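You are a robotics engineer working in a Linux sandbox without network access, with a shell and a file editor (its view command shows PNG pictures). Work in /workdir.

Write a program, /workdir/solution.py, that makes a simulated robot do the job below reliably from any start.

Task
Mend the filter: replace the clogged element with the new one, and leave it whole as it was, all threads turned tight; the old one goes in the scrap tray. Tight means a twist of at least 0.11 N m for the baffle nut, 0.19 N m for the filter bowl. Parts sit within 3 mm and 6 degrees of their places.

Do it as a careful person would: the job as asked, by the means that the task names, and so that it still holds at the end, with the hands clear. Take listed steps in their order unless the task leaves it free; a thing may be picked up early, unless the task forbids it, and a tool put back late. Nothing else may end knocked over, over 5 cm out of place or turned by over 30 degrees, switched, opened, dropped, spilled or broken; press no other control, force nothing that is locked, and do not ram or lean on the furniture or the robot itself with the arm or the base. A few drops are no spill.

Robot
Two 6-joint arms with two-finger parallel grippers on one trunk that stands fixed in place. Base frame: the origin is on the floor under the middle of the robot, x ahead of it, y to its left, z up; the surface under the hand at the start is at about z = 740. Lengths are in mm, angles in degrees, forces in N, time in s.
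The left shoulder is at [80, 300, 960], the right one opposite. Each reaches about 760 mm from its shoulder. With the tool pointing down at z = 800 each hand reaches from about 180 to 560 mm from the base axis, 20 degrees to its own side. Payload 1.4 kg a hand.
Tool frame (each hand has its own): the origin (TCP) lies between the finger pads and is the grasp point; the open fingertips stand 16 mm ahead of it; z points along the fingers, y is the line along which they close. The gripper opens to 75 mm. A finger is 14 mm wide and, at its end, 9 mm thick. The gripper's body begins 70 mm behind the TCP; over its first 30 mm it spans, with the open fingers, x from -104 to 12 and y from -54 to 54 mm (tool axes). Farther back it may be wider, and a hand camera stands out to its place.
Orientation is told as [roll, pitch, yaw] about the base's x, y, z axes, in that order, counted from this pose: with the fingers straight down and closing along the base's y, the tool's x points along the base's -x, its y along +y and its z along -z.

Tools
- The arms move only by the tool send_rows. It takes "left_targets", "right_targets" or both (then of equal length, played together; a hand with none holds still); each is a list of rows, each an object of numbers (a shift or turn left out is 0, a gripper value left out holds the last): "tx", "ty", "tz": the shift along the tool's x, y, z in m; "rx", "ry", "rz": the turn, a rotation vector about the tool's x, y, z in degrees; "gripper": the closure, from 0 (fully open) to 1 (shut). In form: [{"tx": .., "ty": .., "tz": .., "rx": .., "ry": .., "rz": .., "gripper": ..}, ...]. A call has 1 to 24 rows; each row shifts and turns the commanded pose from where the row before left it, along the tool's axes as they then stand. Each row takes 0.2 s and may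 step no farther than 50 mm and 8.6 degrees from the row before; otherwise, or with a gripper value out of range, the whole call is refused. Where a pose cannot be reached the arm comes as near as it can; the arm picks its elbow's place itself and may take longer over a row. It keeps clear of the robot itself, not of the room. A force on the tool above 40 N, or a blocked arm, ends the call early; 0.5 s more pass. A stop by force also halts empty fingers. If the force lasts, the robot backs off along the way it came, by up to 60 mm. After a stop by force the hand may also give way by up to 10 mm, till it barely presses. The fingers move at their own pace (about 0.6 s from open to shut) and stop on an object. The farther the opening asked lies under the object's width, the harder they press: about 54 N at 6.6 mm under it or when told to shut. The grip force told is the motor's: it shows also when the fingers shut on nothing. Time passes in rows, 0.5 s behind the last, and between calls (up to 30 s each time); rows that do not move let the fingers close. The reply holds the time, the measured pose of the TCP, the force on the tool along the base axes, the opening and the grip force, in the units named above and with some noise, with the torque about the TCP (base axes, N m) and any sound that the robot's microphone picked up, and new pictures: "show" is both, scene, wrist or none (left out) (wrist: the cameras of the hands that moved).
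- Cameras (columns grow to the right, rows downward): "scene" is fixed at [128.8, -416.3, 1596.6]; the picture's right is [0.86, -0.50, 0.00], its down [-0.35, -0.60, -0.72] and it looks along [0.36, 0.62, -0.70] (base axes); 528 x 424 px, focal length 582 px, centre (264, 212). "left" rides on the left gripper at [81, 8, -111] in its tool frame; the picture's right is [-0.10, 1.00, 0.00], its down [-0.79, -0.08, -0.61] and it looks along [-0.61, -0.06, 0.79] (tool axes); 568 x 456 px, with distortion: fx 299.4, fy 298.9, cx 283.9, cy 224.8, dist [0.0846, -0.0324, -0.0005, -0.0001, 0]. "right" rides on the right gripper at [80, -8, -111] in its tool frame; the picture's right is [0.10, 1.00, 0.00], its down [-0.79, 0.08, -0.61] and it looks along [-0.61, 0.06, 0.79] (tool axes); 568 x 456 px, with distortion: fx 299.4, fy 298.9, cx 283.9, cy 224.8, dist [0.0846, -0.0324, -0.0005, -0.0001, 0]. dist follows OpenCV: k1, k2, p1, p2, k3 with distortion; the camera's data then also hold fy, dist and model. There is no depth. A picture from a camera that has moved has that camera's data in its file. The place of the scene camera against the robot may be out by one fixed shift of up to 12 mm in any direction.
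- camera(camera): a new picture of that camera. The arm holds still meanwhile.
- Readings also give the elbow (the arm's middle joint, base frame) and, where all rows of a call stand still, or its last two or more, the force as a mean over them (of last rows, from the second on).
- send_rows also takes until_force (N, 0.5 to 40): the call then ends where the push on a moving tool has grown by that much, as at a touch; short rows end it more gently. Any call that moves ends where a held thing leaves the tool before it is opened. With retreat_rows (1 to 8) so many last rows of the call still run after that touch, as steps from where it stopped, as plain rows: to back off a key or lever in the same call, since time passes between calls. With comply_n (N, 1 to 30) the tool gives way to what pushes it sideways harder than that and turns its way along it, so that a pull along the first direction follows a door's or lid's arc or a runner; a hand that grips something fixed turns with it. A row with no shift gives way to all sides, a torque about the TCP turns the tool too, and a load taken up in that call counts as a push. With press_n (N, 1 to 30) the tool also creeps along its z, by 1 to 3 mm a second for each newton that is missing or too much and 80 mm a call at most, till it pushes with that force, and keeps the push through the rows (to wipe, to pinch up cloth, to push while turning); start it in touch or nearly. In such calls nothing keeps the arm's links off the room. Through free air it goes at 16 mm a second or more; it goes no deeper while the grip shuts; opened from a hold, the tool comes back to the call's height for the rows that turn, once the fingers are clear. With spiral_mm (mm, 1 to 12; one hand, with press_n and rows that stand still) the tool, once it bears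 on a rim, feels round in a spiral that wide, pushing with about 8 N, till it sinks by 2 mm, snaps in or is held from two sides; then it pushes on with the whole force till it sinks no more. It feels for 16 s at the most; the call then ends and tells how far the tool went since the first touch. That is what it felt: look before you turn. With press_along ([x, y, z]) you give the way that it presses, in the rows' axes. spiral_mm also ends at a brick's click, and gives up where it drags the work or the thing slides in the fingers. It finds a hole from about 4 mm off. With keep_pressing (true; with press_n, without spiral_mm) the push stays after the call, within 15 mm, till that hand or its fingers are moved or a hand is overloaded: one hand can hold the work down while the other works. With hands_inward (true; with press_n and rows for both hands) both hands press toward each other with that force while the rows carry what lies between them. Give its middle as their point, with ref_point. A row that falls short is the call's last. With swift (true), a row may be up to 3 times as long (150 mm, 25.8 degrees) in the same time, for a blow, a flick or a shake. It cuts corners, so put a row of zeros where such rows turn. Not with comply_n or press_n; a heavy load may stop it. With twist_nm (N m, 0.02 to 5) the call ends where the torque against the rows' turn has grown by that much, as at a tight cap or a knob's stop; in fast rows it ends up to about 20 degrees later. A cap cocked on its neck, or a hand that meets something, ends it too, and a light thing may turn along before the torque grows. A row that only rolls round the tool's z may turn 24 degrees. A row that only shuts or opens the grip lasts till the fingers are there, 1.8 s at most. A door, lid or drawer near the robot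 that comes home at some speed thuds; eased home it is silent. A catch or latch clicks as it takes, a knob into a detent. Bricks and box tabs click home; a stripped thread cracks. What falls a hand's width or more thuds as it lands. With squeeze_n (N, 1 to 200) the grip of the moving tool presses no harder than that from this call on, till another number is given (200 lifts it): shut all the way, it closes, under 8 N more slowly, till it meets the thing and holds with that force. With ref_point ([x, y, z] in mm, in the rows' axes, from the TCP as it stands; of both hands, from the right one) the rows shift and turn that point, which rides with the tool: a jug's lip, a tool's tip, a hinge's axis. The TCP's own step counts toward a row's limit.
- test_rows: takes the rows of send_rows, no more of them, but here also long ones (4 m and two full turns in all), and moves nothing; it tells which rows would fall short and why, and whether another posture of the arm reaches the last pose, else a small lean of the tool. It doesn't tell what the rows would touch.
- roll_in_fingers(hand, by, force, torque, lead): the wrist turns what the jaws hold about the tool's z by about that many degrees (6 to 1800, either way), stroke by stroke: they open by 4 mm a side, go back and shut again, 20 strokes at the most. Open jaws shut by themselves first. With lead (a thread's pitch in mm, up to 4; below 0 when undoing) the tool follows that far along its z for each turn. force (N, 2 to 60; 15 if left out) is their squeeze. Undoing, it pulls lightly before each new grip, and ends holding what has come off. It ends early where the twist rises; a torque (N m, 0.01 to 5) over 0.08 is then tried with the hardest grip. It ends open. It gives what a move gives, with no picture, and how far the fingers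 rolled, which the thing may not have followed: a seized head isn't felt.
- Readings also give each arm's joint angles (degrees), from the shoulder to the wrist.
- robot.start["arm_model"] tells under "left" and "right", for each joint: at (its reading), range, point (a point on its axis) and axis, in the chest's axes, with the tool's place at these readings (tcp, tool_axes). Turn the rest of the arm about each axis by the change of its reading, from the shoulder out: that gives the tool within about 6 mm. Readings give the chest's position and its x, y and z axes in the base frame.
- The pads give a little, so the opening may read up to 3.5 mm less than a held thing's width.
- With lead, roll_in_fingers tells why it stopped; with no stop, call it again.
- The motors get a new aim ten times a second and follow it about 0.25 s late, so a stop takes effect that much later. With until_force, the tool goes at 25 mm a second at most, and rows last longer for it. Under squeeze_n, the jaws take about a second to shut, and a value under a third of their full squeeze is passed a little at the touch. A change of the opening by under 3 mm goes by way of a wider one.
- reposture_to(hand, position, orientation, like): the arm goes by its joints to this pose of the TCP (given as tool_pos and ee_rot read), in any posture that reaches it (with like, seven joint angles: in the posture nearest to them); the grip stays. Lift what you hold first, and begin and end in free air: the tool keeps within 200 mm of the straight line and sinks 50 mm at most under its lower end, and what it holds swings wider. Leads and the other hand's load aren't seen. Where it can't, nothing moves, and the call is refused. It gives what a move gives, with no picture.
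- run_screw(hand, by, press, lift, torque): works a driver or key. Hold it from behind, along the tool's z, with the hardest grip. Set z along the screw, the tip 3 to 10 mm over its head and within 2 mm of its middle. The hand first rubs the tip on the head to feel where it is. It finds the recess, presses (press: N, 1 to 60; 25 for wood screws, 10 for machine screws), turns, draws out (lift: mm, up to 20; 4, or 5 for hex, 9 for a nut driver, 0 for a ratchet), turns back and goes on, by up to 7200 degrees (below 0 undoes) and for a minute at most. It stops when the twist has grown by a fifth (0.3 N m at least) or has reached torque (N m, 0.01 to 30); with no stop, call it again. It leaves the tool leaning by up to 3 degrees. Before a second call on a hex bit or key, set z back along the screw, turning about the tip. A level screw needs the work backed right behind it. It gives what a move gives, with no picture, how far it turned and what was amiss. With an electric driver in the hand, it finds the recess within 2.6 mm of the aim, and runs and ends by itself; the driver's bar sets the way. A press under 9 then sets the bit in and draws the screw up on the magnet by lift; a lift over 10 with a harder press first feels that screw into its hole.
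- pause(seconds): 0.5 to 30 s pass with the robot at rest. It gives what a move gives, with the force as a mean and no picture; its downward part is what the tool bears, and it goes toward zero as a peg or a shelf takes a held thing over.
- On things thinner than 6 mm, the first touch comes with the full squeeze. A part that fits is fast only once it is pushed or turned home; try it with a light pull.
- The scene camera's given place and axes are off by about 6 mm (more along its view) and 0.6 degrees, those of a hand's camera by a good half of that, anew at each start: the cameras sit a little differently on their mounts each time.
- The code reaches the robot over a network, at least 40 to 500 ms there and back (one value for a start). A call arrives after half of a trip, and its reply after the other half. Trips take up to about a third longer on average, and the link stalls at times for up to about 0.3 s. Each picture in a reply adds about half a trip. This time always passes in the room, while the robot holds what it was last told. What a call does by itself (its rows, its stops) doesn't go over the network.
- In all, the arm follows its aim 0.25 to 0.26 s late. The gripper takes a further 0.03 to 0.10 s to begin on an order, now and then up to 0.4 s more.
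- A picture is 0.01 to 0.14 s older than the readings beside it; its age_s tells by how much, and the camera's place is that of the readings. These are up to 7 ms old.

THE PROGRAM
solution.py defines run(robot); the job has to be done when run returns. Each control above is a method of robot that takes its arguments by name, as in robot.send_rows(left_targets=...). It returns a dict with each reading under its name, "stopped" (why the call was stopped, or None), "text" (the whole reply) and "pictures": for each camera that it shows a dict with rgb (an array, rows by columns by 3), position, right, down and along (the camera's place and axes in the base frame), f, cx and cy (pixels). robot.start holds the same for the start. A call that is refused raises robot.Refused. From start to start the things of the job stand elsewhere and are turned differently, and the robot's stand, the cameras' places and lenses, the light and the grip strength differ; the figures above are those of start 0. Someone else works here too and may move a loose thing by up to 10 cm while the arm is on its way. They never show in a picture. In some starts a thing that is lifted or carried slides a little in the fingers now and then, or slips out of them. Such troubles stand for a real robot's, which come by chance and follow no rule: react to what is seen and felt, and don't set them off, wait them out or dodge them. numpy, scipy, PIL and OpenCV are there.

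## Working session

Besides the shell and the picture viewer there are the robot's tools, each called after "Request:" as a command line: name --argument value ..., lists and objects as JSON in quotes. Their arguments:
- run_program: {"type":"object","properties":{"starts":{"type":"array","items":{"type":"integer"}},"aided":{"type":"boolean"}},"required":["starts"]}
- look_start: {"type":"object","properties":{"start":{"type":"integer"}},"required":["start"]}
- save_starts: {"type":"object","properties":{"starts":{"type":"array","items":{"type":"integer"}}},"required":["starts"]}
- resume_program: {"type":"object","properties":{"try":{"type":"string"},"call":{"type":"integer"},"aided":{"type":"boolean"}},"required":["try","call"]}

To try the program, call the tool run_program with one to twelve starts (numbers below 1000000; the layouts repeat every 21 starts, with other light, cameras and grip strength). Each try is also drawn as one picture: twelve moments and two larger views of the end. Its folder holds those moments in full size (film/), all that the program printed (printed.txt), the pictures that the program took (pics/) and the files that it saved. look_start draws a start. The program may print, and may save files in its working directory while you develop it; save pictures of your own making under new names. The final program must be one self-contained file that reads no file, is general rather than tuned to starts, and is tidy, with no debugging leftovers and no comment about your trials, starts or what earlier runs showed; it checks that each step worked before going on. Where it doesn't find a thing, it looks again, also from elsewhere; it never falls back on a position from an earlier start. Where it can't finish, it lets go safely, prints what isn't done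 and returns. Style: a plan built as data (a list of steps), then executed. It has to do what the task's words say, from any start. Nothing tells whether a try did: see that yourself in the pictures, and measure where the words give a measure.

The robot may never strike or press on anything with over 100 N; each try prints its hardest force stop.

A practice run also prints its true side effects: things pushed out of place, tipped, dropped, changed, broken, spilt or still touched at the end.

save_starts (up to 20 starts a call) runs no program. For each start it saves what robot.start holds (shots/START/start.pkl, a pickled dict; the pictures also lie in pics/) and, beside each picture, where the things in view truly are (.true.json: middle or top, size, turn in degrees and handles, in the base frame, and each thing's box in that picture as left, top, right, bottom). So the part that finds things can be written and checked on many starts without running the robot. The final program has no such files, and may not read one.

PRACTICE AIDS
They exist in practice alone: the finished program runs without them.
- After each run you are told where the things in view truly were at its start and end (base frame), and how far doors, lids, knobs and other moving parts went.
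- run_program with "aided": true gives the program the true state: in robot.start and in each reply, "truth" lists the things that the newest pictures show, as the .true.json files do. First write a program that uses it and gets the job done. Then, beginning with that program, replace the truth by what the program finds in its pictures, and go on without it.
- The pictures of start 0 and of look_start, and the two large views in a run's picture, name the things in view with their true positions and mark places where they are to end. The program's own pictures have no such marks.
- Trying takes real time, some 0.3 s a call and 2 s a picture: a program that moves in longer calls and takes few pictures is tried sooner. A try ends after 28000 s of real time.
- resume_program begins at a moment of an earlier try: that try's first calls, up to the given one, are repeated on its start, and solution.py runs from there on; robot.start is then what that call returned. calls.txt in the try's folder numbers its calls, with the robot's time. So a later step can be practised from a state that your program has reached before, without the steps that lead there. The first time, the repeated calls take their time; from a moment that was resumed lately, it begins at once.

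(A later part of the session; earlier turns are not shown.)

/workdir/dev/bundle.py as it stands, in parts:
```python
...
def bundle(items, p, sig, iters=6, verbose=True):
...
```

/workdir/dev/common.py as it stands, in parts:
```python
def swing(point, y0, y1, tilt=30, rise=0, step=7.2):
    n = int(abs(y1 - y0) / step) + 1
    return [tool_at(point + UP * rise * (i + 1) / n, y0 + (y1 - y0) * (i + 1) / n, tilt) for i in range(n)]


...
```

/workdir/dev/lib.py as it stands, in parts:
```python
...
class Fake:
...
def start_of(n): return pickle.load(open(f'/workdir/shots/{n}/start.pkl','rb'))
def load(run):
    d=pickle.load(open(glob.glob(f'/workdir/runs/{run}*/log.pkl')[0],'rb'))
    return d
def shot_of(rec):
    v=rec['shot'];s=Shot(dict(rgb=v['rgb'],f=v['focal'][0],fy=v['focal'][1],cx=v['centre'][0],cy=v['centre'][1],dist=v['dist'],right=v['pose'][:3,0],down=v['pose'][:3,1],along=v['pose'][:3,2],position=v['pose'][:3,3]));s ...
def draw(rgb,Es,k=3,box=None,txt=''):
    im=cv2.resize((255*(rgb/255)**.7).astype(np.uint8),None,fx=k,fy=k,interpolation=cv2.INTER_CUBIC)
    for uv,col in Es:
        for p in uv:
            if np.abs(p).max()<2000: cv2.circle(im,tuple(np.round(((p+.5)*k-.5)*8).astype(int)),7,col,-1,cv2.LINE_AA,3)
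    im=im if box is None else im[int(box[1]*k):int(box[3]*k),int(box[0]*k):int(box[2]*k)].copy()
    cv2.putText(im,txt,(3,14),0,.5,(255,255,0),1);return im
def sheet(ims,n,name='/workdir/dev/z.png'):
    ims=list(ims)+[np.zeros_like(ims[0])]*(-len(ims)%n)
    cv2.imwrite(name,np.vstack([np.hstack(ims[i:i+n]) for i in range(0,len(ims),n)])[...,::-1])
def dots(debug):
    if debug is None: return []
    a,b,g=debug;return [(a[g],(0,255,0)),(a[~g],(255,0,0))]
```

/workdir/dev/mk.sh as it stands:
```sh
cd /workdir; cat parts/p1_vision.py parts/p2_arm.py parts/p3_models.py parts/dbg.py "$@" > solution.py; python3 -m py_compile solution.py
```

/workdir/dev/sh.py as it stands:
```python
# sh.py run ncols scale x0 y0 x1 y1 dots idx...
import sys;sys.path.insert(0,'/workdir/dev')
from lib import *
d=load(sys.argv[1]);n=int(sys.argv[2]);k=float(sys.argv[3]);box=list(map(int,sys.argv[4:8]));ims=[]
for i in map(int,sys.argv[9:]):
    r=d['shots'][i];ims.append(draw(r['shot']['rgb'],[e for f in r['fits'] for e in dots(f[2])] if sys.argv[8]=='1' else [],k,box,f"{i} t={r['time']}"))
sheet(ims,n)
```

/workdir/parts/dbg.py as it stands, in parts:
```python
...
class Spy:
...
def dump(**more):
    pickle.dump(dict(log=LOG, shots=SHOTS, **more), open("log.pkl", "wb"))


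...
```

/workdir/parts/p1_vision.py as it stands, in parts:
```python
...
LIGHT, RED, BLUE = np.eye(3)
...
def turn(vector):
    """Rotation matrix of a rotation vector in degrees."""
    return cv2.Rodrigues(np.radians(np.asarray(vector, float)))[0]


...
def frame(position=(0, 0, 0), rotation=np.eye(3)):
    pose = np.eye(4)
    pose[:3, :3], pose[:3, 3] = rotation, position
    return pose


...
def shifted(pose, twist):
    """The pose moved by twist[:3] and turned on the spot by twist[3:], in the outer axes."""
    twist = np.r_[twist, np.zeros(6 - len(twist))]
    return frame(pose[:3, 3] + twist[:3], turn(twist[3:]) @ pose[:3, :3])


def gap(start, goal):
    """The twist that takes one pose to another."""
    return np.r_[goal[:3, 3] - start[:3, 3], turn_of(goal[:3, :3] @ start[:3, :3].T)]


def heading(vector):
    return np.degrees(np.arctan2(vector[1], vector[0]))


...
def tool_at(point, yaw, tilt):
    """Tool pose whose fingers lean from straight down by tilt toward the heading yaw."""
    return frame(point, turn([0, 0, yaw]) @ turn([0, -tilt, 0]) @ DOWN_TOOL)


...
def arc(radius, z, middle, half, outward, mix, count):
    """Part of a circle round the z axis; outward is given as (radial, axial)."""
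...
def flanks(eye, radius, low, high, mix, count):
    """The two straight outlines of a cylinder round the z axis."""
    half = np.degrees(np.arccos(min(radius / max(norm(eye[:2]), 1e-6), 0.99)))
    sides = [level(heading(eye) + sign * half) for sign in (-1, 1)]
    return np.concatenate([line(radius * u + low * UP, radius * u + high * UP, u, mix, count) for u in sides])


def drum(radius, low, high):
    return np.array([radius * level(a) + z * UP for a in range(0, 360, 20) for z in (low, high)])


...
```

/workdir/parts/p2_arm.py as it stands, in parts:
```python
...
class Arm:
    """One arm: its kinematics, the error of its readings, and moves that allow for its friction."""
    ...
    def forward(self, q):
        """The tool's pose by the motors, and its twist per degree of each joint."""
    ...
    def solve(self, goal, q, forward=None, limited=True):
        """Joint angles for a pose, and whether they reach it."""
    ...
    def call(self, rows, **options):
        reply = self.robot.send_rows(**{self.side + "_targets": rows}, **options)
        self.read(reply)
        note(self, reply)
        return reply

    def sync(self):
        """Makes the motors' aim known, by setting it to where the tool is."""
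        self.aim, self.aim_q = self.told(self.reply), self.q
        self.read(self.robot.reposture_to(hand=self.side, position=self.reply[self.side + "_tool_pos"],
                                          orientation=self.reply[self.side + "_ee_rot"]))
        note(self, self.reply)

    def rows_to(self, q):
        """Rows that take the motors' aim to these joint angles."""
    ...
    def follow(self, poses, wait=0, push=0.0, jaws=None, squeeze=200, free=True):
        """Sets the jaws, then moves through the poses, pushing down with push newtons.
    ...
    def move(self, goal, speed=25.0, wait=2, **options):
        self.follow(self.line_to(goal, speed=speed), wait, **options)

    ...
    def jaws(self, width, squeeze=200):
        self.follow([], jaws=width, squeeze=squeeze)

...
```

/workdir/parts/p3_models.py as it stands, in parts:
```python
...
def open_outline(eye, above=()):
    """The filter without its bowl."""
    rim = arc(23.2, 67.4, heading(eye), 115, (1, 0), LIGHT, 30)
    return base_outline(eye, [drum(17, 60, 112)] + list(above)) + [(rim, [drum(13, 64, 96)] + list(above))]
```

```bash
cd /workdir && cat > dev/t.py <<'E'
from lib import *
d=load('008');L=d['log'];a=Arm(Fake(start_of(3)),'left')
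def J_(q):
    J=a.forward(q)[1].copy();J[:3]=np.degrees(J[:3])/1000;return J
def W(r): return np.r_[r['reply'].get('left_mean force',r['reply']['left_force']),r['reply']['left_ft_torque']]
for r in L[:60]:
    tau=-J_(r['q']).T@W(r)
    print(f"{r['reply']['time']:6.1f} {r['reply']['left_width']:3.0f}",r['aim']-r['q'],tau,tau/a.STIFFNESS, np.array(r['reply']['left_joint angles'])[[0,1,3,4,5,6]]-r['q'])
E
cd dev; python3 t.py
```

```text
   0.8  75 [ 0.05 -0.02  0.03 -0.01  0.    0.05] [ 0.05  0.19  0.28  0.11 -0.04 -0.02] [ 0.04  0.14  0.2   0.65 -0.21 -0.09] [-0.02  0.01  0.07  0.01 -0.02 -0.  ]
   2.7  75 [ 0.06 -1.11 -0.93  0.69  0.   -0.04] [-0.   -0.21 -0.33 -0.13  0.02  0.01] [-0.   -0.15 -0.24 -0.76  0.11  0.06] [-0.03 -0.02  0.05 -0.04 -0.02 -0.01]
   4.7  75 [ 0.2  -1.16 -1.02  0.5   0.55  0.5 ] [-0.01 -0.31 -0.31 -0.01  0.03 -0.  ] [-0.01 -0.22 -0.22 -0.07  0.16 -0.01] [ 0.    0.09 -0.1   0.12 -0.04 -0.05]
   7.1  75 [ 0.32  1.27 -1.45  0.82 -0.23 -0.58] [-0.02 -0.33 -0.79 -0.51  0.02 -0.08] [-0.02 -0.24 -0.57 -2.89  0.11 -0.44] [-0.02  0.02 -0.08 -0.    0.05 -0.01]
   9.1  75 [-0.01  1.   -1.28 -0.68 -0.47 -0.83] [ 0.01 -0.24 -0.73 -0.56  0.   -0.03] [ 0.   -0.17 -0.52 -3.21  0.02 -0.16] [ 0.02  0.   -0.09  0.07  0.02  0.11]
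  11.2  75 [-0.4   1.26 -1.39 -0.65  0.47  0.59] [-0.01 -0.49 -0.94 -0.67  0.04  0.04] [-0.01 -0.35 -0.68 -3.85  0.23  0.26] [-0.05  0.04 -0.17  0.01 -0.1  -0.03]
  13.1  75 [-0.35 -1.3   0.55 -0.93 -0.08 -0.12] [-0.05  0.08  0.65  0.49  0.04 -0.03] [-0.04  0.05  0.46  2.8   0.21 -0.14] [-0.05  0.02  0.03  0.04 -0.05  0.08]
  15.9  75 [ 0.24  1.37 -1.36  0.84  0.5   0.57] [ 0.04 -0.42 -0.99 -0.71 -0.01  0.02] [ 0.03 -0.3  -0.71 -4.06 -0.05  0.12] [ 0.03 -0.06  0.05 -0.08 -0.04  0.01]
  17.1  75 [ 0.32  1.25 -0.3   0.61  0.14 -0.01] [ 0.18  0.05 -0.44 -0.42  0.01 -0.04] [ 0.13  0.03 -0.32 -2.4   0.04 -0.22] [-0.   -0.01  0.16 -0.13  0.03 -0.05]
  18.4  75 [ 0.38 -1.19  0.58 -0.82  0.13  0.02] [ 0.14  0.21  0.59  0.41 -0.02 -0.03] [ 0.1   0.15  0.42  2.35 -0.14 -0.15] [ 0.02 -0.07  0.07  0.01  0.03 -0.02]
  19.6  75 [ 0.24  1.24 -0.41 -0.13  0.04  0.02] [-0.06  0.13  0.   -0.06 -0.01  0.  ] [-0.05  0.1   0.   -0.35 -0.07  0.02] [-0.08 -0.07  0.04 -0.07 -0.06 -0.02]
  23.2  75 [-0.2   1.88 -2.28  1.58 -0.56 -0.75] [-0.38 -0.57 -1.   -0.77  0.09 -0.14] [-0.27 -0.41 -0.72 -4.41  0.5  -0.81] [-0.02 -0.01  0.03 -0.06 -0.02  0.1 ]
  24.8  75 [ 0.3   1.67 -1.74  1.07  0.62 -0.76] [-0.23 -0.56 -1.02 -0.84  0.04 -0.12] [-0.17 -0.4  -0.73 -4.79  0.26 -0.71] [ 0.04  0.13 -0.15  0.18 -0.09  0.  ]
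  31.1  46 [ 0.45  1.21 -0.69  0.57  0.75  2.49] [ 0.64 -0.35 -0.69 -0.8  -0.22  0.38] [ 0.46 -0.25 -0.49 -4.56 -1.26  2.15] [ 0.03 -0.13  0.14 -0.12 -0.04 -0.04]
  32.9  46 [ 0.17 -1.6  -2.01  1.56  0.11 -0.45] [ 0.72 -4.22 -2.98 -0.74  0.14  0.01] [ 0.51 -3.02 -2.13 -4.24  0.82  0.06] [-0.04  0.02 -0.09  0.06 -0.07  0.01]
  33.7  46 [ 0.11 -0.19  0.13 -0.02  0.07 -0.12] [-0.16 -0.98 -0.45  0.15  0.16 -0.1 ] [-0.11 -0.7  -0.32  0.86  0.92 -0.56] [-0.03 -0.08  0.04 -0.06  0.01 -0.01]
  39.1  75 [-0.2   1.05 -0.69  0.54 -0.49 -0.77] [-0.5  -0.5  -0.98 -0.83  0.12 -0.14] [-0.36 -0.36 -0.7  -4.75  0.7  -0.79] [ 0.02  0.11 -0.28  0.18 -0.05 -0.01]
  46.0  46 [ 0.41  1.28 -1.35  1.85  0.24  3.1 ] [ 0.81 -1.09 -0.94 -0.77 -0.38  0.49] [ 0.58 -0.78 -0.68 -4.41 -2.16  2.79] [-0.06 -0.01  0.14 -0.19 -0.03 -0.04]
  47.5  46 [ 0.07 -1.59 -1.96  1.88 -0.15 -0.49] [ 0.13 -3.26 -1.81 -0.23 -0.01  0.11] [ 0.1  -2.34 -1.3  -1.34 -0.04  0.63] [-0.04  0.04 -0.03  0.07  0.05 -0.02]
  48.3  46 [ 0.1  -0.13  0.02  0.   -0.04 -0.06] [-0.01 -1.7  -0.67  0.09  0.04  0.06] [-0.01 -1.22 -0.48  0.51  0.25  0.33] [-0.05  0.01 -0.02 -0.03 -0.09 -0.08]
  53.6  75 [-0.32  1.52 -1.44  1.03 -0.84 -0.89] [-0.27 -0.59 -1.16 -0.96  0.05 -0.16] [-0.19 -0.42 -0.83 -5.49  0.31 -0.94] [ 0.01 -0.02 -0.02 -0.05  0.04  0.05]
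  60.3  46 [ 0.35  1.59 -1.17  1.63 -0.02  2.71] [ 0.35 -0.33 -0.63 -0.81 -0.2   0.43] [ 0.25 -0.24 -0.45 -4.63 -1.13  2.45] [ 0.04 -0.03  0.12 -0.11  0.   -0.07]
  62.0  46 [ 0.09 -1.65 -1.78  1.47 -0.39 -1.  ] [ 0.78 -4.59 -3.18 -0.85 -0.03  0.02] [ 0.56 -3.29 -2.28 -4.89 -0.17  0.12] [-0.03 -0.02  0.05 -0.03  0.01 -0.07]
  63.1  46 [ 0.04 -0.09 -0.05  0.1  -0.01 -0.07] [-0.07 -0.63 -0.4  -0.1  -0.    0.03] [-0.05 -0.45 -0.29 -0.57 -0.03  0.19] [ 0.   -0.    0.   -0.03 -0.01 -0.04]
  68.4  75 [-0.3   1.39 -0.97  0.54 -0.92 -0.85] [-0.33 -0.51 -1.05 -0.91  0.07 -0.18] [-0.24 -0.37 -0.75 -5.21  0.41 -1.01] [ 0.05 -0.01  0.05 -0.04 -0.03  0.  ]
  74.8  46 [ 0.38  1.25 -0.56  1.24  0.01  2.93] [ 0.34 -0.92 -0.78 -0.72 -0.17  0.45] [ 0.24 -0.66 -0.56 -4.13 -1.    2.6 ] [-0.04 -0.08  0.09 -0.16 -0.04  0.02]
  76.2  46 [ 0.09 -1.39 -2.07  1.84 -0.39 -0.35] [ 0.45 -4.17 -2.88 -0.73  0.04  0.02] [ 0.32 -2.99 -2.06 -4.18  0.22  0.1 ] [-0.02 -0.03  0.09 -0.06  0.02  0.04]
  77.1  46 [ 0.11 -0.15  0.05  0.05 -0.02 -0.1 ] [ 0.17 -1.14 -0.63 -0.03 -0.07  0.02] [ 0.12 -0.82 -0.45 -0.19 -0.41  0.09] [-0.01 -0.08  0.04 -0.11  0.   -0.06]
  82.4  75 [-0.28  1.38 -1.14  0.7  -0.93 -0.76] [-0.09 -0.42 -0.91 -0.76  0.01 -0.13] [-0.06 -0.3  -0.65 -4.37  0.08 -0.74] [-0.04  0.03 -0.05  0.03 -0.06  0.06]
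  89.3  46 [ 0.34  0.95 -0.31  0.97  0.05  2.64] [ 0.4  -0.69 -1.03 -1.03 -0.25  0.45] [ 0.29 -0.49 -0.74 -5.88 -1.43  2.57] [-0.07 -0.03  0.15 -0.09 -0.07 -0.03]
  90.7  46 [ 0.14 -1.79 -1.33  1.1  -0.21 -0.54] [ 0.8  -4.29 -3.1  -0.84  0.02  0.06] [ 0.57 -3.07 -2.22 -4.82  0.13  0.34] [-0.02  0.01  0.05 -0.07 -0.01 -0.06]
  91.5  46 [ 0.12 -0.09  0.02  0.07  0.    0.02] [ 0.14 -1.12 -0.79 -0.16  0.03  0.01] [ 0.1  -0.8  -0.56 -0.89  0.19  0.09] [-0.    0.03 -0.02 -0.1  -0.01 -0.04]
  96.8  75 [-0.19  1.04 -0.36 -0.   -0.61 -0.77] [-0.34 -0.41 -0.97 -0.86  0.04 -0.14] [-0.24 -0.29 -0.7  -4.93  0.25 -0.82] [ 0.05 -0.03 -0.01 -0.01  0.03  0.06]
 103.5  46 [ 0.32  1.05 -0.16  0.81 -0.09  2.77] [ 0.11 -0.96 -0.65 -0.51 -0.18  0.38] [ 0.08 -0.69 -0.47 -2.91 -1.05  2.15] [-0.04 -0.06  0.05 -0.01  0.02 -0.  ]
 105.0  46 [ 0.13 -1.43 -1.67  1.49 -0.1  -0.18] [ 0.12 -3.51 -2.14 -0.52  0.02  0.16] [ 0.09 -2.51 -1.53 -2.99  0.13  0.91] [-0.07  0.02 -0.04 -0.02 -0.07 -0.06]
 105.9  46 [ 0.09 -0.05 -0.14  0.18 -0.   -0.01] [-0.13 -0.93 -0.3   0.02 -0.06  0.07] [-0.09 -0.66 -0.21  0.1  -0.32  0.41] [-0.08  0.07 -0.18  0.06 -0.07 -0.07]
 111.2  75 [-0.22  0.91 -0.09 -0.08 -0.65 -0.59] [-0.38 -0.72 -1.24 -0.98  0.08 -0.16] [-0.27 -0.52 -0.89 -5.63  0.47 -0.9 ] [ 0.04 -0.   -0.09  0.05 -0.04  0.05]
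 117.5  46 [ 0.25  1.15 -0.59  1.38 -0.05  2.91] [ 0.05 -0.92 -0.84 -0.77 -0.09  0.42] [ 0.04 -0.66 -0.6  -4.4  -0.53  2.39] [ 0.    0.01  0.05 -0.09 -0.02 -0.06]
 119.0  46 [ 0.15 -1.55 -1.39  1.4  -0.16 -0.28] [ 0.39 -4.01 -2.55 -0.65 -0.01  0.17] [ 0.28 -2.87 -1.83 -3.71 -0.08  1.  ] [ 0.01  0.06 -0.06  0.    0.07  0.04]
 119.8  46 [ 0.02 -0.17  0.15 -0.02 -0.02 -0.09] [ 0.61 -1.71 -0.67  0.03 -0.12  0.13] [ 0.43 -1.22 -0.48  0.16 -0.68  0.73] [-0.06 -0.01  0.09 -0.02  0.05 -0.04]
 125.1  75 [-0.24  0.81  0.08 -0.12 -0.69 -0.74] [-0.36 -0.49 -1.01 -0.86  0.06 -0.15] [-0.26 -0.35 -0.72 -4.95  0.33 -0.88] [-0.04 -0.04  0.02 -0.04 -0.03  0.03]
 131.6  46 [ 0.22  0.7   0.24  0.72 -0.05  3.09] [ 0.47 -0.73 -0.76 -0.78 -0.31  0.47] [ 0.33 -0.52 -0.54 -4.47 -1.75  2.67] [-0.01 -0.02  0.02 -0.05  0.   -0.01]
 133.1  47 [ 0.16 -1.63 -1.07  1.21 -0.09 -0.38] [ 0.17 -3.75 -2.38 -0.59  0.05  0.11] [ 0.12 -2.69 -1.7  -3.36  0.27  0.64] [ 0.02 -0.02  0.08 -0.11 -0.01 -0.01]
 133.9  47 [ 0.09 -0.08 -0.03  0.11 -0.   -0.01] [ 0.57 -1.04 -0.61 -0.22 -0.28  0.13] [ 0.41 -0.75 -0.43 -1.29 -1.61  0.74] [ 0.02  0.    0.05 -0.1  -0.01 -0.02]
 139.2  75 [-0.11  0.53  0.69 -0.62 -0.52 -0.65] [-0.22 -0.44 -0.96 -0.83  0.03 -0.14] [-0.16 -0.32 -0.69 -4.75  0.19 -0.83] [-0.   -0.   -0.03 -0.04 -0.02  0.05]
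 145.5  46 [0.47 0.71 0.43 0.08 0.49 1.42] [ 0.54 -0.05 -0.59 -0.63 -0.21  0.17] [ 0.39 -0.03 -0.42 -3.64 -1.19  0.98] [-0.03  0.    0.02 -0.04 -0.05 -0.02]
 146.9  46 [ 0.19 -1.68  0.28 -0.59 -0.12 -0.61] [ 0.11 -0.9  -0.8  -0.36  0.03  0.03] [ 0.08 -0.64 -0.57 -2.04  0.18  0.2 ] [-0.07  0.01  0.04 -0.02 -0.02 -0.  ]
 150.4  46 [-0.03 -2.47  0.78 -1.01 -0.89 -0.74] [ 0.04 -0.45  0.07  0.26 -0.05 -0.01] [ 0.03 -0.32  0.05  1.47 -0.29 -0.05] [ 0.03  0.    0.05 -0.07 -0.02 -0.07]
 152.8  46 [ 0.24 -2.38 -0.38 -0.18 -0.45 -0.04] [ 0.18 -1.   -0.71 -0.18 -0.08 -0.  ] [ 0.13 -0.71 -0.51 -1.05 -0.45 -0.02] [-0.01 -0.07  0.04 -0.04 -0.02 -0.04]
 155.5  46 [ 0.41 -1.71  1.12 -1.61  0.59  0.54] [ 0.15 -0.08  0.42  0.38 -0.09  0.03] [ 0.11 -0.05  0.3   2.17 -0.5   0.16] [-0.09  0.02 -0.12 -0.01 -0.09  0.01]
 157.5  46 [ 0.25  0.72  0.87 -1.86 -0.06 -0.3 ] [ 0.11 -0.02  0.08  0.03 -0.06 -0.01] [ 0.08 -0.01  0.06  0.2  -0.36 -0.05] [-0.08  0.04 -0.09  0.03 -0.05  0.03]
 158.8  46 [ 0.21 -1.79 -0.08 -1.45  0.03 -0.53] [-0.18 -0.51 -0.26 -0.06  0.08 -0.05] [-0.13 -0.37 -0.19 -0.36  0.48 -0.26] [ 0.07  0.09 -0.17  0.07  0.04  0.04]
 160.0  46 [ 0.27  0.64 -0.2   0.02 -0.05  0.61] [-0.08 -0.39 -0.46 -0.2   0.04  0.03] [-0.06 -0.28 -0.33 -1.15  0.23  0.18] [-0.    0.02 -0.08  0.04 -0.04 -0.02]
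 161.2  46 [ 0.17 -1.77 -0.22 -0.11  0.04  0.23] [ 0.01 -0.57 -0.34 -0.06 -0.    0.01] [ 0.01 -0.41 -0.25 -0.34 -0.01  0.05] [-0.03  0.04 -0.02  0.06  0.05  0.02]
 163.2  46 [ 0.2   1.11  1.33 -2.69  0.02  0.18] [ 0.17  1.18  0.37 -0.07 -0.02  0.01] [ 0.12  0.85  0.26 -0.41 -0.1   0.06] [ 0.01 -0.02 -0.01  0.12  0.03  0.07]
 164.5  75 [ 0.16  1.01  1.34 -1.8  -0.05  0.17] [-0.07  0.61  0.24 -0.02  0.01  0.06] [-0.05  0.44  0.17 -0.12  0.06  0.32] [-0.03 -0.02 -0.    0.01 -0.04  0.06]
 166.5  75 [ 0.16 -1.28  1.2  -0.14  0.03  0.16] [ 0.07  0.06  0.49  0.31 -0.06 -0.01] [ 0.05  0.04  0.35  1.76 -0.32 -0.06] [ 0.05  0.02 -0.05  0.02  0.04  0.05]
 168.5  75 [ 0.33 -0.95 -0.72  0.71  0.02  0.32] [ 0.12 -0.26 -0.35 -0.1  -0.02 -0.  ] [ 0.08 -0.19 -0.25 -0.55 -0.14 -0.03] [-0.07  0.02 -0.   -0.03 -0.07  0.01]
 171.2  75 [ 0.04  0.74 -0.5   0.39  0.75  0.63] [-0.   -0.34 -0.87 -0.61  0.01  0.04] [-0.   -0.24 -0.62 -3.49  0.05  0.25] [ 0.05  0.08 -0.13  0.07  0.02  0.05]
 174.2  55 [-0.3   0.72  0.06 -2.1  -0.32 -0.04] [ 0.04 -0.28 -0.85 -0.65 -0.02 -0.  ] [ 0.03 -0.2  -0.61 -3.7  -0.13 -0.02] [-0.02  0.08 -0.07  0.08 -0.12 -0.01]
```

```bash
cd /workdir && cat > dev/e4.py <<'E'


def run(robot):
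    robot = Spy(robot)
    try:
        a = Arm(robot, "left")
        a.sync()
        a.move(tool_at(np.array([340, 200, 960.]), -20, 25))
        home = a.aim_q.copy(); P = a.aim.copy()
        def hop(twist):
            q = a.solve(shifted(P, twist), home)[0]
            return a.rows_to(q) + a.rows_to(home)
        def back():
            a.call(a.rows_to(a.solve(shifted(P, [-15, 10, 20, 2, 2, 2]), home)[0]) + [{"tx": 0.0}] * 2 + a.rows_to(home) + [{"tx": 0.0}] * 3)
        back()
        print("hop with turn")
        a.call(sum([hop([30, 0, 0, 0, 0, 8]) for _ in range(6)], [])); back()
        print("square with turn")
        def square():
            out = []
            for tw in ([30, 0, 0, 0, 0, 8], [30, 0, 0, 0, 0, 0], [0, 0, 0, 0, 0, 0]):
                out += a.rows_to(a.solve(shifted(P, tw), home)[0])
            return out
        a.call(sum([square() for _ in range(6)], [])); back()
        print("jaws")
        for w in (20, 75, 20, 75):
            a.jaws(w, 20)
        back()
        print("small")
        a.call(sum([a.rows_to(a.solve(shifted(P, [0.24 * i, 0, 0, 0, 0, 0.24 * i]), home)[0]) for i in range(23)], [])); back()
        print("swings")
        for _ in range(3):
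            a.follow(swing(P[:3, 3], -20, 40, 25)); a.follow(swing(P[:3, 3], 40, -20, 25))
        back()
    finally:
        dump()
E
sh dev/mk.sh dev/common.py dev/e4.py
```

```text
(no output)
```

Request:
run_program --starts '[3]' --aided true

```text
start 3: the program ran to its end; ended at 54 s after 21 calls; force stops 0; side effects: none; picture: runs/009_start3/film.png
truly, at the start (base frame, mm): element middle [283.0, -1.0, 756.0], turned -79.0 degrees; baffle nut middle [437.0, -55.0, 842.0], turned -135.0 degrees; filter bowl middle [437.0, -55.0, 844.0], turned -135.0 degrees; scrap tray top [600.0, 65.0, 744.0], turned -135.0 degrees; leaflet middle [600.0, -344.0, 873.0], turned -143.0 degrees; scrap tray middle [600.0, 65.0, 757.0], turned -135.0 degrees
truly, at the end (base frame, mm): element middle [283.0, -1.0, 756.0], turned -79.0 degrees; baffle nut middle [437.0, -55.0, 842.0], turned -135.0 degrees; filter bowl middle [437.0, -55.0, 844.0], turned -135.0 degrees; scrap tray top [600.0, 65.0, 744.0], turned -135.0 degrees; leaflet middle [600.0, -344.0, 873.0], turned -143.0 degrees; scrap tray middle [600.0, 65.0, 757.0], turned -135.0 degrees
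T=[0.0, 0.04, 0.04] w=74.9 g=0.0  
hop with turn
  4 t=8.1 l p=[344.7 201.  960.9] lead=[ 0.21 -1.8   1.44 -0.31 -0.82 -1.66] F=[1.4, 0.1, -0.1] T=[0.02, -0.06, 0.01] w=74.9 g=0.0  
  5 t=10.2 l p=[340.  201.7 969.5] lead=[ 0.03  0.56  1.05 -0.97 -0.56 -0.64] F=[-0.4, -0.5, 1.9] T=[0.03, 0.04, 0.02] w=74.9 g=0.0  
square with turn
  6 t=14.6 l p=[344.7 201.  963.1] lead=[ 0.34 -0.77  0.76  0.45 -0.26 -0.45] F=[1.8, 0.1, 0.8] T=[0.02, 0.01, -0.01] w=74.9 g=0.1  
  7 t=16.6 l p=[338.3 202.4 967.9] lead=[ 0.06  0.77  0.57 -0.9  -0.5  -0.52] F=[0.0, -0.1, 2.3] T=[0.0, 0.01, 0.05] w=74.9 g=0.1  
jaws
  8 t=20.7 l p=[338.8 201.9 966.8] lead=[-0.01  0.61  0.45 -0.62 -0.53 -0.58] F=[-0.5, 0.0, 0.4] T=[0.02, 0.04, 0.03] w=20.3 g=0.1  
  9 t=21.9 l p=[338.7 201.9 966.7] lead=[ 0.    0.63  0.41 -0.6  -0.48 -0.49] F=[0.4, -0.1, 0.2] T=[-0.01, 0.04, 0.0] w=74.3 g=0.0  
  10 t=26.1 l p=[338.5 201.9 966.3] lead=[-0.01  0.57  0.39 -0.62 -0.49 -0.5 ] F=[0.5, 0.6, 0.9] T=[0.04, 0.05, 0.0] w=19.0 g=0.0  
  11 t=27.3 l p=[338.6 201.9 966.2] lead=[-0.01  0.55  0.39 -0.6  -0.48 -0.5 ] F=[0.0, -0.8, 1.0] T=[0.07, 0.04, 0.02] w=75.2 g=0.0  
  12 t=29.4 l p=[339.59 201.5  968.  ] lead=[ 0.02  0.43  0.87 -0.86 -0.46 -0.65] F=[0.2, 1.1, 0.5] T=[0.02, 0.03, 0.06] w=75.2 g=0.0  
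small
  13 t=34.6 l p=[341.7 201.5 963. ] lead=[ 0.22  0.52 -0.2  -0.41  0.65  0.77] F=[-0.2, 0.5, 0.0] T=[-0.04, -0.02, -0.03] w=75.2 g=0.0  
  14 t=36.7 l p=[340.5 201.6 969.2] lead=[ 0.    0.35  1.18 -1.   -0.7  -0.93] F=[-0.8, 0.4, 0.0] T=[-0.03, 0.02, 0.01] w=75.2 g=0.1  
swings
  15 t=39.1 l p=[339.6  200.6  957.71] lead=[ 0.58  0.91 -1.4   1.76  1.22  3.  ] F=[-1.1, 1.0, -1.2] T=[0.0, 0.0, -0.04] w=75.2 g=0.1  
  16 t=41.6 l p=[338.2 200.6 961.2] lead=[-0.26 -0.89  0.74 -0.74 -1.31 -2.67] F=[0.7, -1.0, 1.0] T=[0.0, 0.0, 0.02] w=75.2 g=0.0  
  17 t=44.0 l p=[340.1 199.3 957.8] lead=[ 0.24  0.65 -1.14  1.66  0.94  2.92] F=[-1.3, 1.5, -0.5] T=[-0.01, 0.01, -0.04] w=75.2 g=0.1  
  18 t=46.5 l p=[339.1 201.2 961.1] lead=[-0.09 -1.13  0.94 -0.81 -1.32 -2.7 ] F=[1.5, -0.3, 0.7] T=[0.03, 0.05, 0.02] w=75.2 g=0.1  
  19 t=49.0 l p=[340.1 200.3 957.5] lead=[ 0.5   0.78 -1.33  1.83  1.11  3.1 ] F=[-1.1, 0.7, -1.4] T=[-0.06, 0.0, -0.02] w=75.2 g=0.1  
  20 t=51.5 l p=[338.8 200.9 961.6] lead=[-0.17 -1.08  1.01 -0.93 -1.31 -2.67] F=[1.5, -1.0, 1.3] T=[0.02, 0.03, 0.02] w=75.2 g=0.0  
  21 t=53.5 l p=[339.9 202.  968.5] lead=[ 0.01  0.5   0.9  -0.86 -0.71 -0.75] F=[0.4, -0.8, 0.7] T=[0.02, 0.05, 0.02] w=75.2 g=0.0
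```

```bash
cd /workdir && cat > dev/t.py <<'E'
from lib import *
d=load('008');L=d['log'];a=Arm(Fake(start_of(3)),'left')
for i,r in enumerate(L):
    t=r['reply']['time']
    g=gap(a.forward(r['q'])[0],a.forward(r['aim'])[0])
    if r['q'][5]<-55 and r['reply']['left_width']>53: print(t,g,r['q'],r['reply']['left_mean force'],r['reply']['stopped'])
print(set(x for r in L for x in r['reply']['text'].split('\n') if not x.startswith(('left_','right_','time','chest'))))
E
cd dev; python3 t.py
```

```text
23.2 [ 1.15 -0.34 -5.56  0.23  0.88 -0.57] [ 39.12  52.21  59.17  53.96  61.92 -62.8 ] [-2.88, 1.72, -0.49] None
24.8 [ 0.09 -0.96 -6.93  0.99  0.03 -0.84] [ 39.66  54.37  54.95  58.42  63.19 -63.1 ] [-2.84, 2.16, -0.39] None
39.1 [ 0.02  0.79 -5.66  0.09  0.63 -0.57] [ 39.58  54.29  55.18  58.12  63.15 -63.19] [-3.09, 1.67, -0.25] None
53.6 [ 0.6   0.41 -6.11 -0.04  0.95 -0.64] [ 39.69  53.02  57.02  56.65  63.56 -62.95] [-3.27, 2.41, -0.36] None
68.4 [ 0.36  0.13 -6.97 -0.2   0.92 -0.63] [ 39.55  53.61  55.85  57.94  63.23 -63.3 ] [-3.13, 2.07, -0.2] None
82.4 [ 0.26 -0.16 -6.07 -0.22  0.94 -0.58] [ 39.54  53.47  56.35  57.47  63.16 -63.36] [-2.59, 2.21, -0.22] None
96.8 [ 0.34 -0.   -6.84 -0.14  0.54 -0.61] [ 39.45  53.63  55.61  58.21  62.87 -63.16] [-3.1, 2.06, -0.09] None
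111.2 [-0.21  0.57 -6.92 -0.1   0.7  -0.43] [ 39.56  53.4   55.99  57.75  63.24 -63.35] [-3.41, 2.3, -0.61] None
125.1 [-0.43  0.82 -6.9  -0.13  0.68 -0.55] [ 39.54  53.34  55.98  57.84  63.23 -63.03] [-3.03, 1.94, -0.23] None
139.2 [-1.06  0.48 -7.27 -0.11  0.47 -0.56] [ 39.4   53.5   55.43  58.44  63.02 -63.25] [-2.9, 2.14, -0.21] None
185.3 [-0.98  0.97 -6.76 -0.04  0.75 -0.5 ] [ 39.43  53.02  54.97  58.72  63.43 -63.1 ] [-3.25, 1.97, -0.34] None
186.9 [ 0.75 -0.1   5.12 -1.44 -0.66 -0.46] [ 39.04  52.96  56.69  57.    62.56 -63.49] [1.78, -1.22, 0.19] None
188.1 [-4.56  3.55  7.2  -0.64  0.56  0.14] [ 38.95  53.1   56.57  57.83  62.41 -63.62] [2.35, -2.0, 0.05] None
203.2 [-0.48  0.12 -5.97 -0.13  0.48 -0.6 ] [ 38.85  52.75  56.27  58.22  62.07 -63.58] [-3.06, 1.89, -0.43] None
217.7 [-1.42  0.8  -5.96 -0.24  0.51 -0.57] [ 38.89  53.18  55.59  58.41  62.33 -63.6 ] [-3.22, 1.99, 0.03] None
232.2 [-1.92  1.05 -6.24  0.01  0.84 -0.66] [ 38.93  52.46  56.84  57.66  62.09 -63.9 ] [-3.15, 2.11, -0.05] None
246.7 [-0.72  0.41 -5.77 -0.22  0.58 -0.74] [ 38.97  52.85  56.14  58.7   62.1  -63.86] [-3.12, 1.77, -0.5] None
248.4 [ 1.18  0.92  7.06 -0.96 -0.93  0.2 ] [ 38.93  52.82  56.48  57.97  62.07 -63.96] [2.0, -1.66, 0.1] None
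262.7 [-1.04  0.73 -5.59 -0.11  0.63 -0.62] [ 38.87  52.79  56.29  58.01  62.03 -63.84] [-2.96, 1.92, -0.36] None
276.9 [-0.53  0.79 -5.71 -0.04  0.6  -0.57] [ 38.91  52.6   56.48  58.03  62.02 -63.73] [-2.92, 2.13, -0.53] None
291.0 [-0.84  0.87 -6.69 -0.09  0.51 -0.67] [ 38.88  52.86  55.7   58.62  62.1  -63.62] [-3.08, 1.9, -0.45] None
305.2 [-1.17  1.56 -6.14  0.01  0.56 -0.56] [ 38.92  52.83  56.03  58.2   62.04 -63.79] [-2.9, 2.32, -0.57] None
319.4 [-0.96  1.22 -6.57  0.02  0.72 -1.01] [ 38.93  52.18  56.94  57.63  62.29 -63.2 ] [-2.96, 1.95, -0.29] None
334.6 [-1.    1.01 -6.5  -0.1   0.75 -0.73] [ 38.91  52.83  55.74  58.76  62.15 -64.01] [-3.12, 1.83, -0.3] None
348.7 [-0.42  1.41 -6.4  -0.03  0.71 -0.59] [ 38.95  52.63  56.07  58.46  62.   -63.81] [-2.95, 1.69, -0.33] None
363.0 [-0.74  1.7  -7.07 -0.05  0.7  -0.74] [ 38.91  52.73  55.61  58.72  62.15 -63.54] [-3.12, 2.21, -0.53] None
377.8 [-0.88  1.69 -7.33 -0.03  0.86 -0.88] [ 38.92  52.41  56.21  58.29  62.22 -63.54] [-3.18, 1.7, -0.29] None
392.6 [-0.01  0.99 -6.88 -0.19  0.81 -0.87] [ 38.92  52.46  56.17  58.63  62.18 -63.7 ] [-3.16, 1.63, -0.46] None
407.6 [-1.07  1.31 -7.6  -0.09  0.86 -0.66] [ 38.83  52.9   55.07  59.2   62.   -64.  ] [-3.22, 1.89, -0.58] None
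422.1 [-1.3   1.71 -7.45 -0.16  1.04 -0.82] [ 38.98  52.54  55.79  58.6   62.33 -63.5 ] [-3.06, 2.0, -0.02] None
{"left joints allow a turn about the tool's z of: [120.0, -110.0]", "left joints allow a turn about the tool's z of: [80.0, -120.0]", "left joints allow a turn about the tool's z of: [20.0, -120.0]", "left joints allow a turn about the tool's z of: [130.0, -110.0]", "left joints allow a turn about the tool's z of: [190.0, -40.0]", "left joints allow a turn about the tool's z of: [70.0, -110.0]", "left joints allow a turn about the tool's z of: [120.0, -120.0]", "left joints allow a turn about the tool's z of: [70.0, -40.0]", "left joints allow a turn about the tool's z of: [110.0, -130.0]", "left joints allow a turn about the tool's z of: [60.0, -40.0]", "left joints allow a turn about the tool's z of: [50.0, -40.0]", "left joints allow a turn about the tool's z of: [100.0, -120.0]", "left joints allow a turn about the tool's z of: [50.0, -190.0]", "left joints allow a turn about the tool's z of: [70.0, -20.0]", "left joints allow a turn about the tool's z of: [50.0, -20.0]", "left joints allow a turn about the tool's z of: [40.0, -40.0]", "left joints allow a turn about the tool's z of: [100.0, -40.0]", "left joints allow a turn about the tool's z of: [190.0, -50.0]"}
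```

```bash
cd /workdir && python3 dev/sh.py 008 3 4 200 60 360 240 0 20 21 22 26 27 28
```

```text
(no output)
```

View /workdir/dev/z.png

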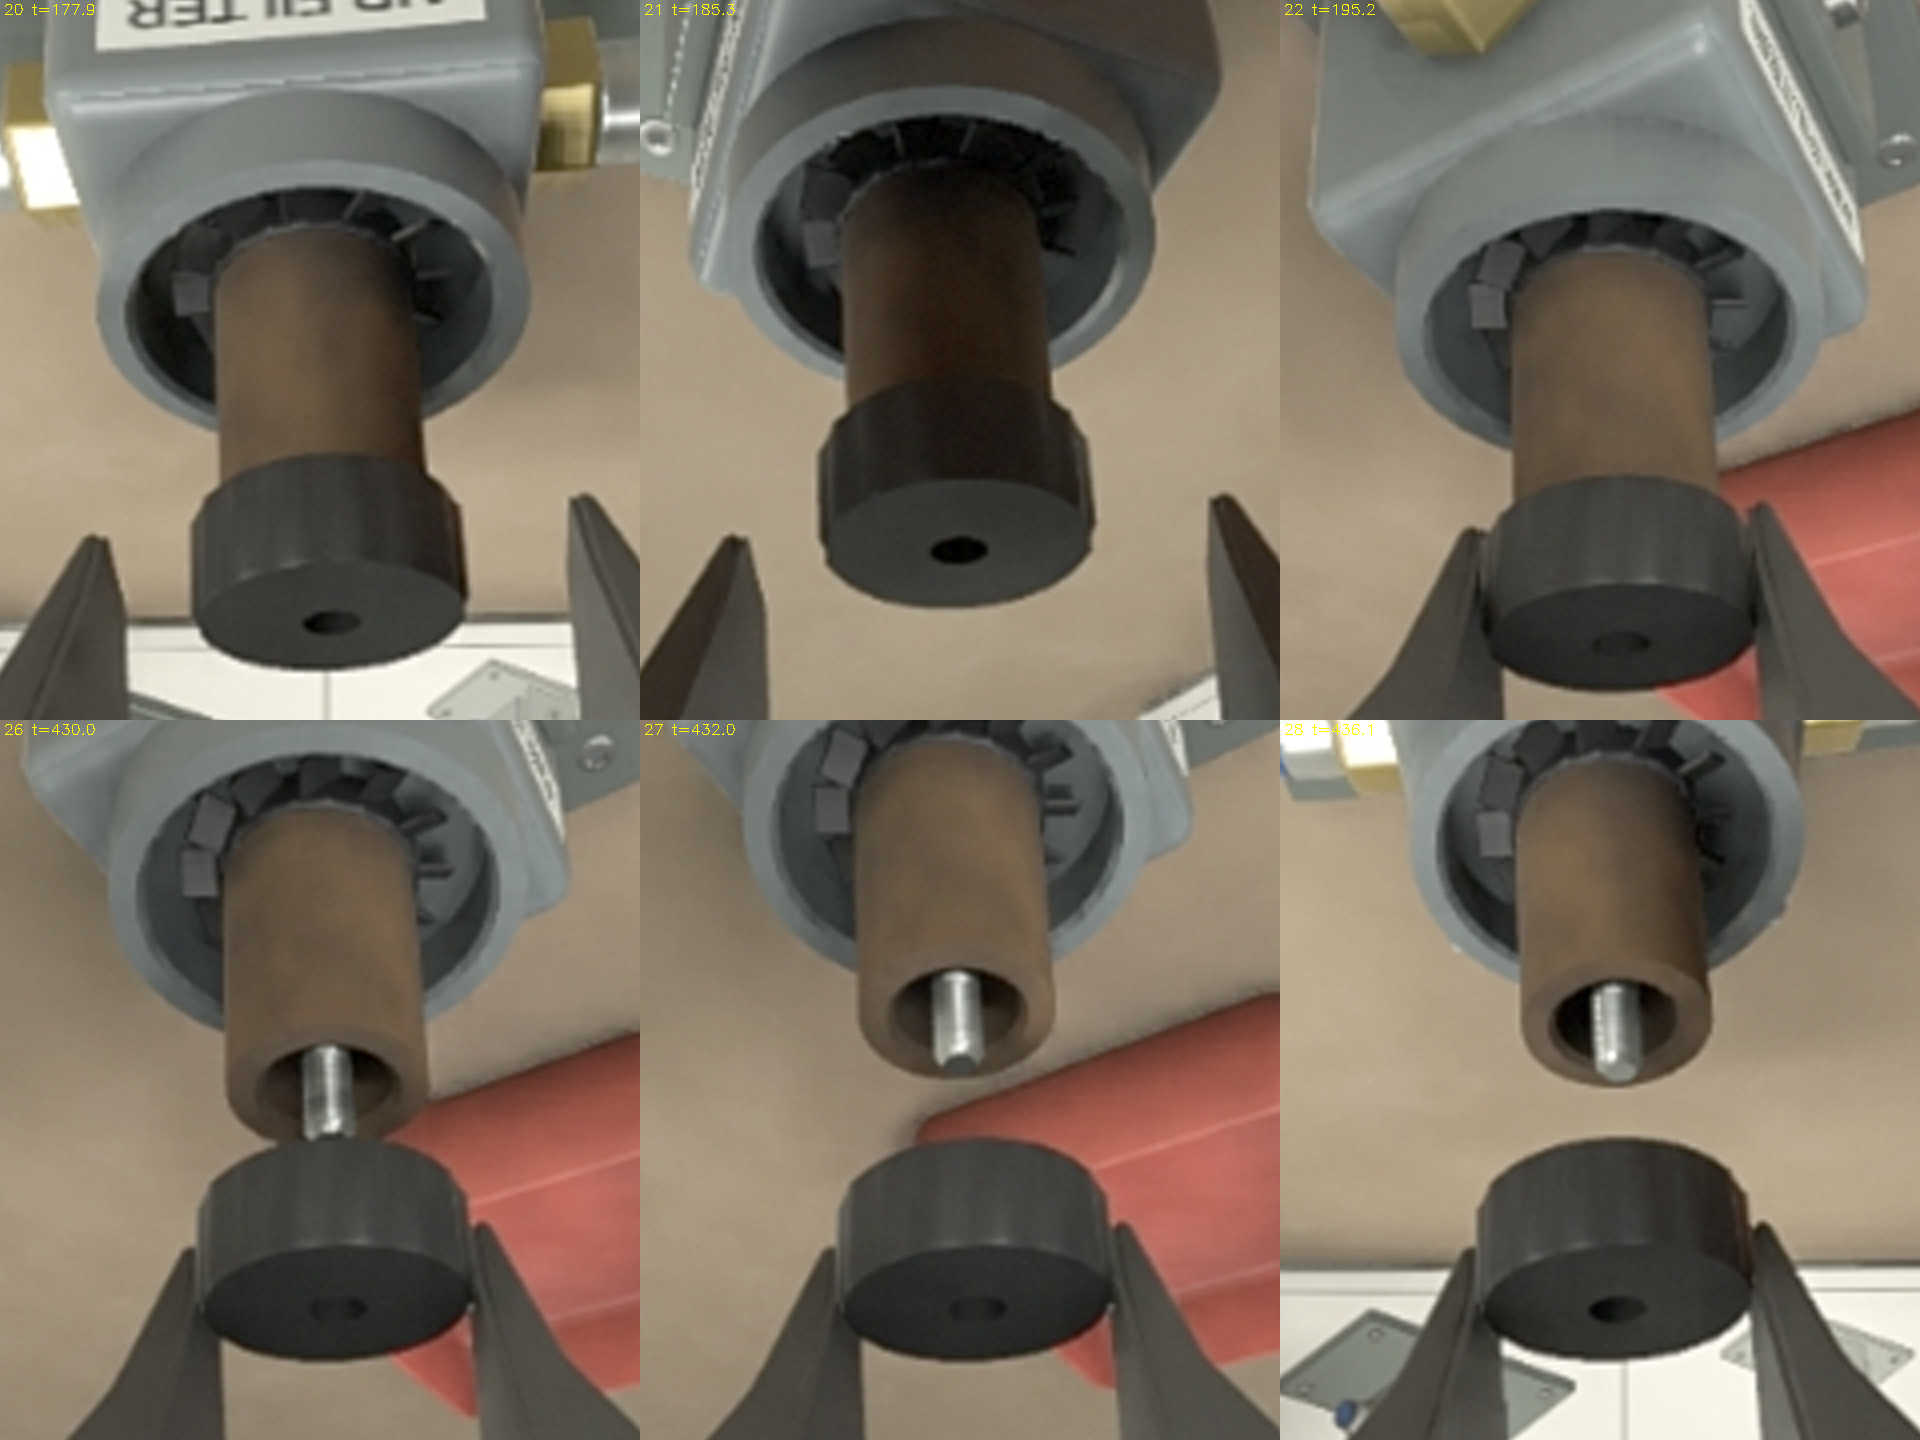

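```bash
cd /workdir && cat > dev/t.py <<'E'
from bundle import *
d=load('008');place=frame([437,-55,740],turn([0,0,-45]))
def nut(eye,p,z):
    f=heading(eye)
    return np.concatenate([arc(p['r'],z+p['z0'],f,80,(1,-1),LIGHT,20),arc(p['r2'],z+p['z1'],f+180,80,(1,1),LIGHT,20),flanks(eye,p['r3'],z+2,z+11,LIGHT,4)])
def mk(z):
    def out(eye,p):
        return open_outline(eye,[drum(16.5,96,110)])+[(nut(eye,p,z),[])]
    return out
items=[]
for i,z in ((19,96),(20,96),(21,96),(22,96.36),(23,96.36),(24,97.08),(25,97.44)):
    r=d['shots'][i];s=shot_of(r)
    items.append((s,r['fits'][0][1],mk(z),np.diag([1,1,1,.3,.3,.3])**2))
p,xs,dbg=bundle(items,dict(r=15.8,r2=15.8,r3=15.8,z0=0,z1=13),dict(r=1,r2=1,r3=1,z0=1,z1=1))
ims=[draw(it[0].rgb,dots(g),3.5,(200,60,360,240)) for it,g in zip(items,dbg)]
def out(eye,p):
    f=heading(eye)
    return open_outline(eye)+[(np.concatenate([flanks(eye,p['rs'],97,103,-LIGHT,5),arc(p['rt'],p['zt'],f+180,40,(1,1),-LIGHT,4),arc(p['rb'],p['zb'],f,70,(1,0),LIGHT,10),flanks(eye,p['re'],75,94,LIGHT,8)]),[])]
items=[]
for i in (27,28):
    r=d['shots'][i];s=shot_of(r)
    items.append((s,r['fits'][0][1],out,np.diag([1,1,1,.3,.3,.3])**2))
p,xs,dbg=bundle(items,dict(rs=3,rt=2,zt=105,rb=8,zb=96,re=12.5),dict(rs=1,rt=.01,zt=3,rb=1,zb=.01,re=1))
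ims+=[draw(it[0].rgb,dots(g),3.5,(200,20,360,200)) for it,g in zip(items,dbg)]
sheet(ims,3)
E
cd dev && python3 t.py
```

```text
r=15.20(0.10) r2=15.22(0.19) r3=15.83(0.07) z0=-0.38(0.14) z1=12.34(0.15)
   0 [-0.3   0.    0.35 -0.09  0.07 -0.01] 0.96 124
   1 [-0.35  0.06  0.6  -0.11 -0.09  0.02] 0.93 120
   2 [ 0.03 -0.35 -0.35 -0.1   0.08 -0.04] 0.91 96
   3 [ 0.07  0.2  -0.23  0.03  0.01  0.06] 0.95 84
   4 [ 0.1  -0.47 -0.54 -0.06  0.06 -0.08] 0.91 98
   5 [ 0.05  0.15 -0.25  0.01  0.03 -0.  ] 0.99 86
   6 [-0.01 -0.01 -0.   -0.06  0.08  0.04] 0.91 98
rs=2.87(0.10) rt=2.00(0.01) zt=106.86(0.34) rb=8.97(0.16) zb=96.00(0.01) re=12.49(0.11)
   0 [ 0.08  0.17 -0.19  0.09 -0.02  0.03] 0.86 83
   1 [ 0.08 -0.01 -0.   -0.15 -0.06  0.01] 0.84 106
```

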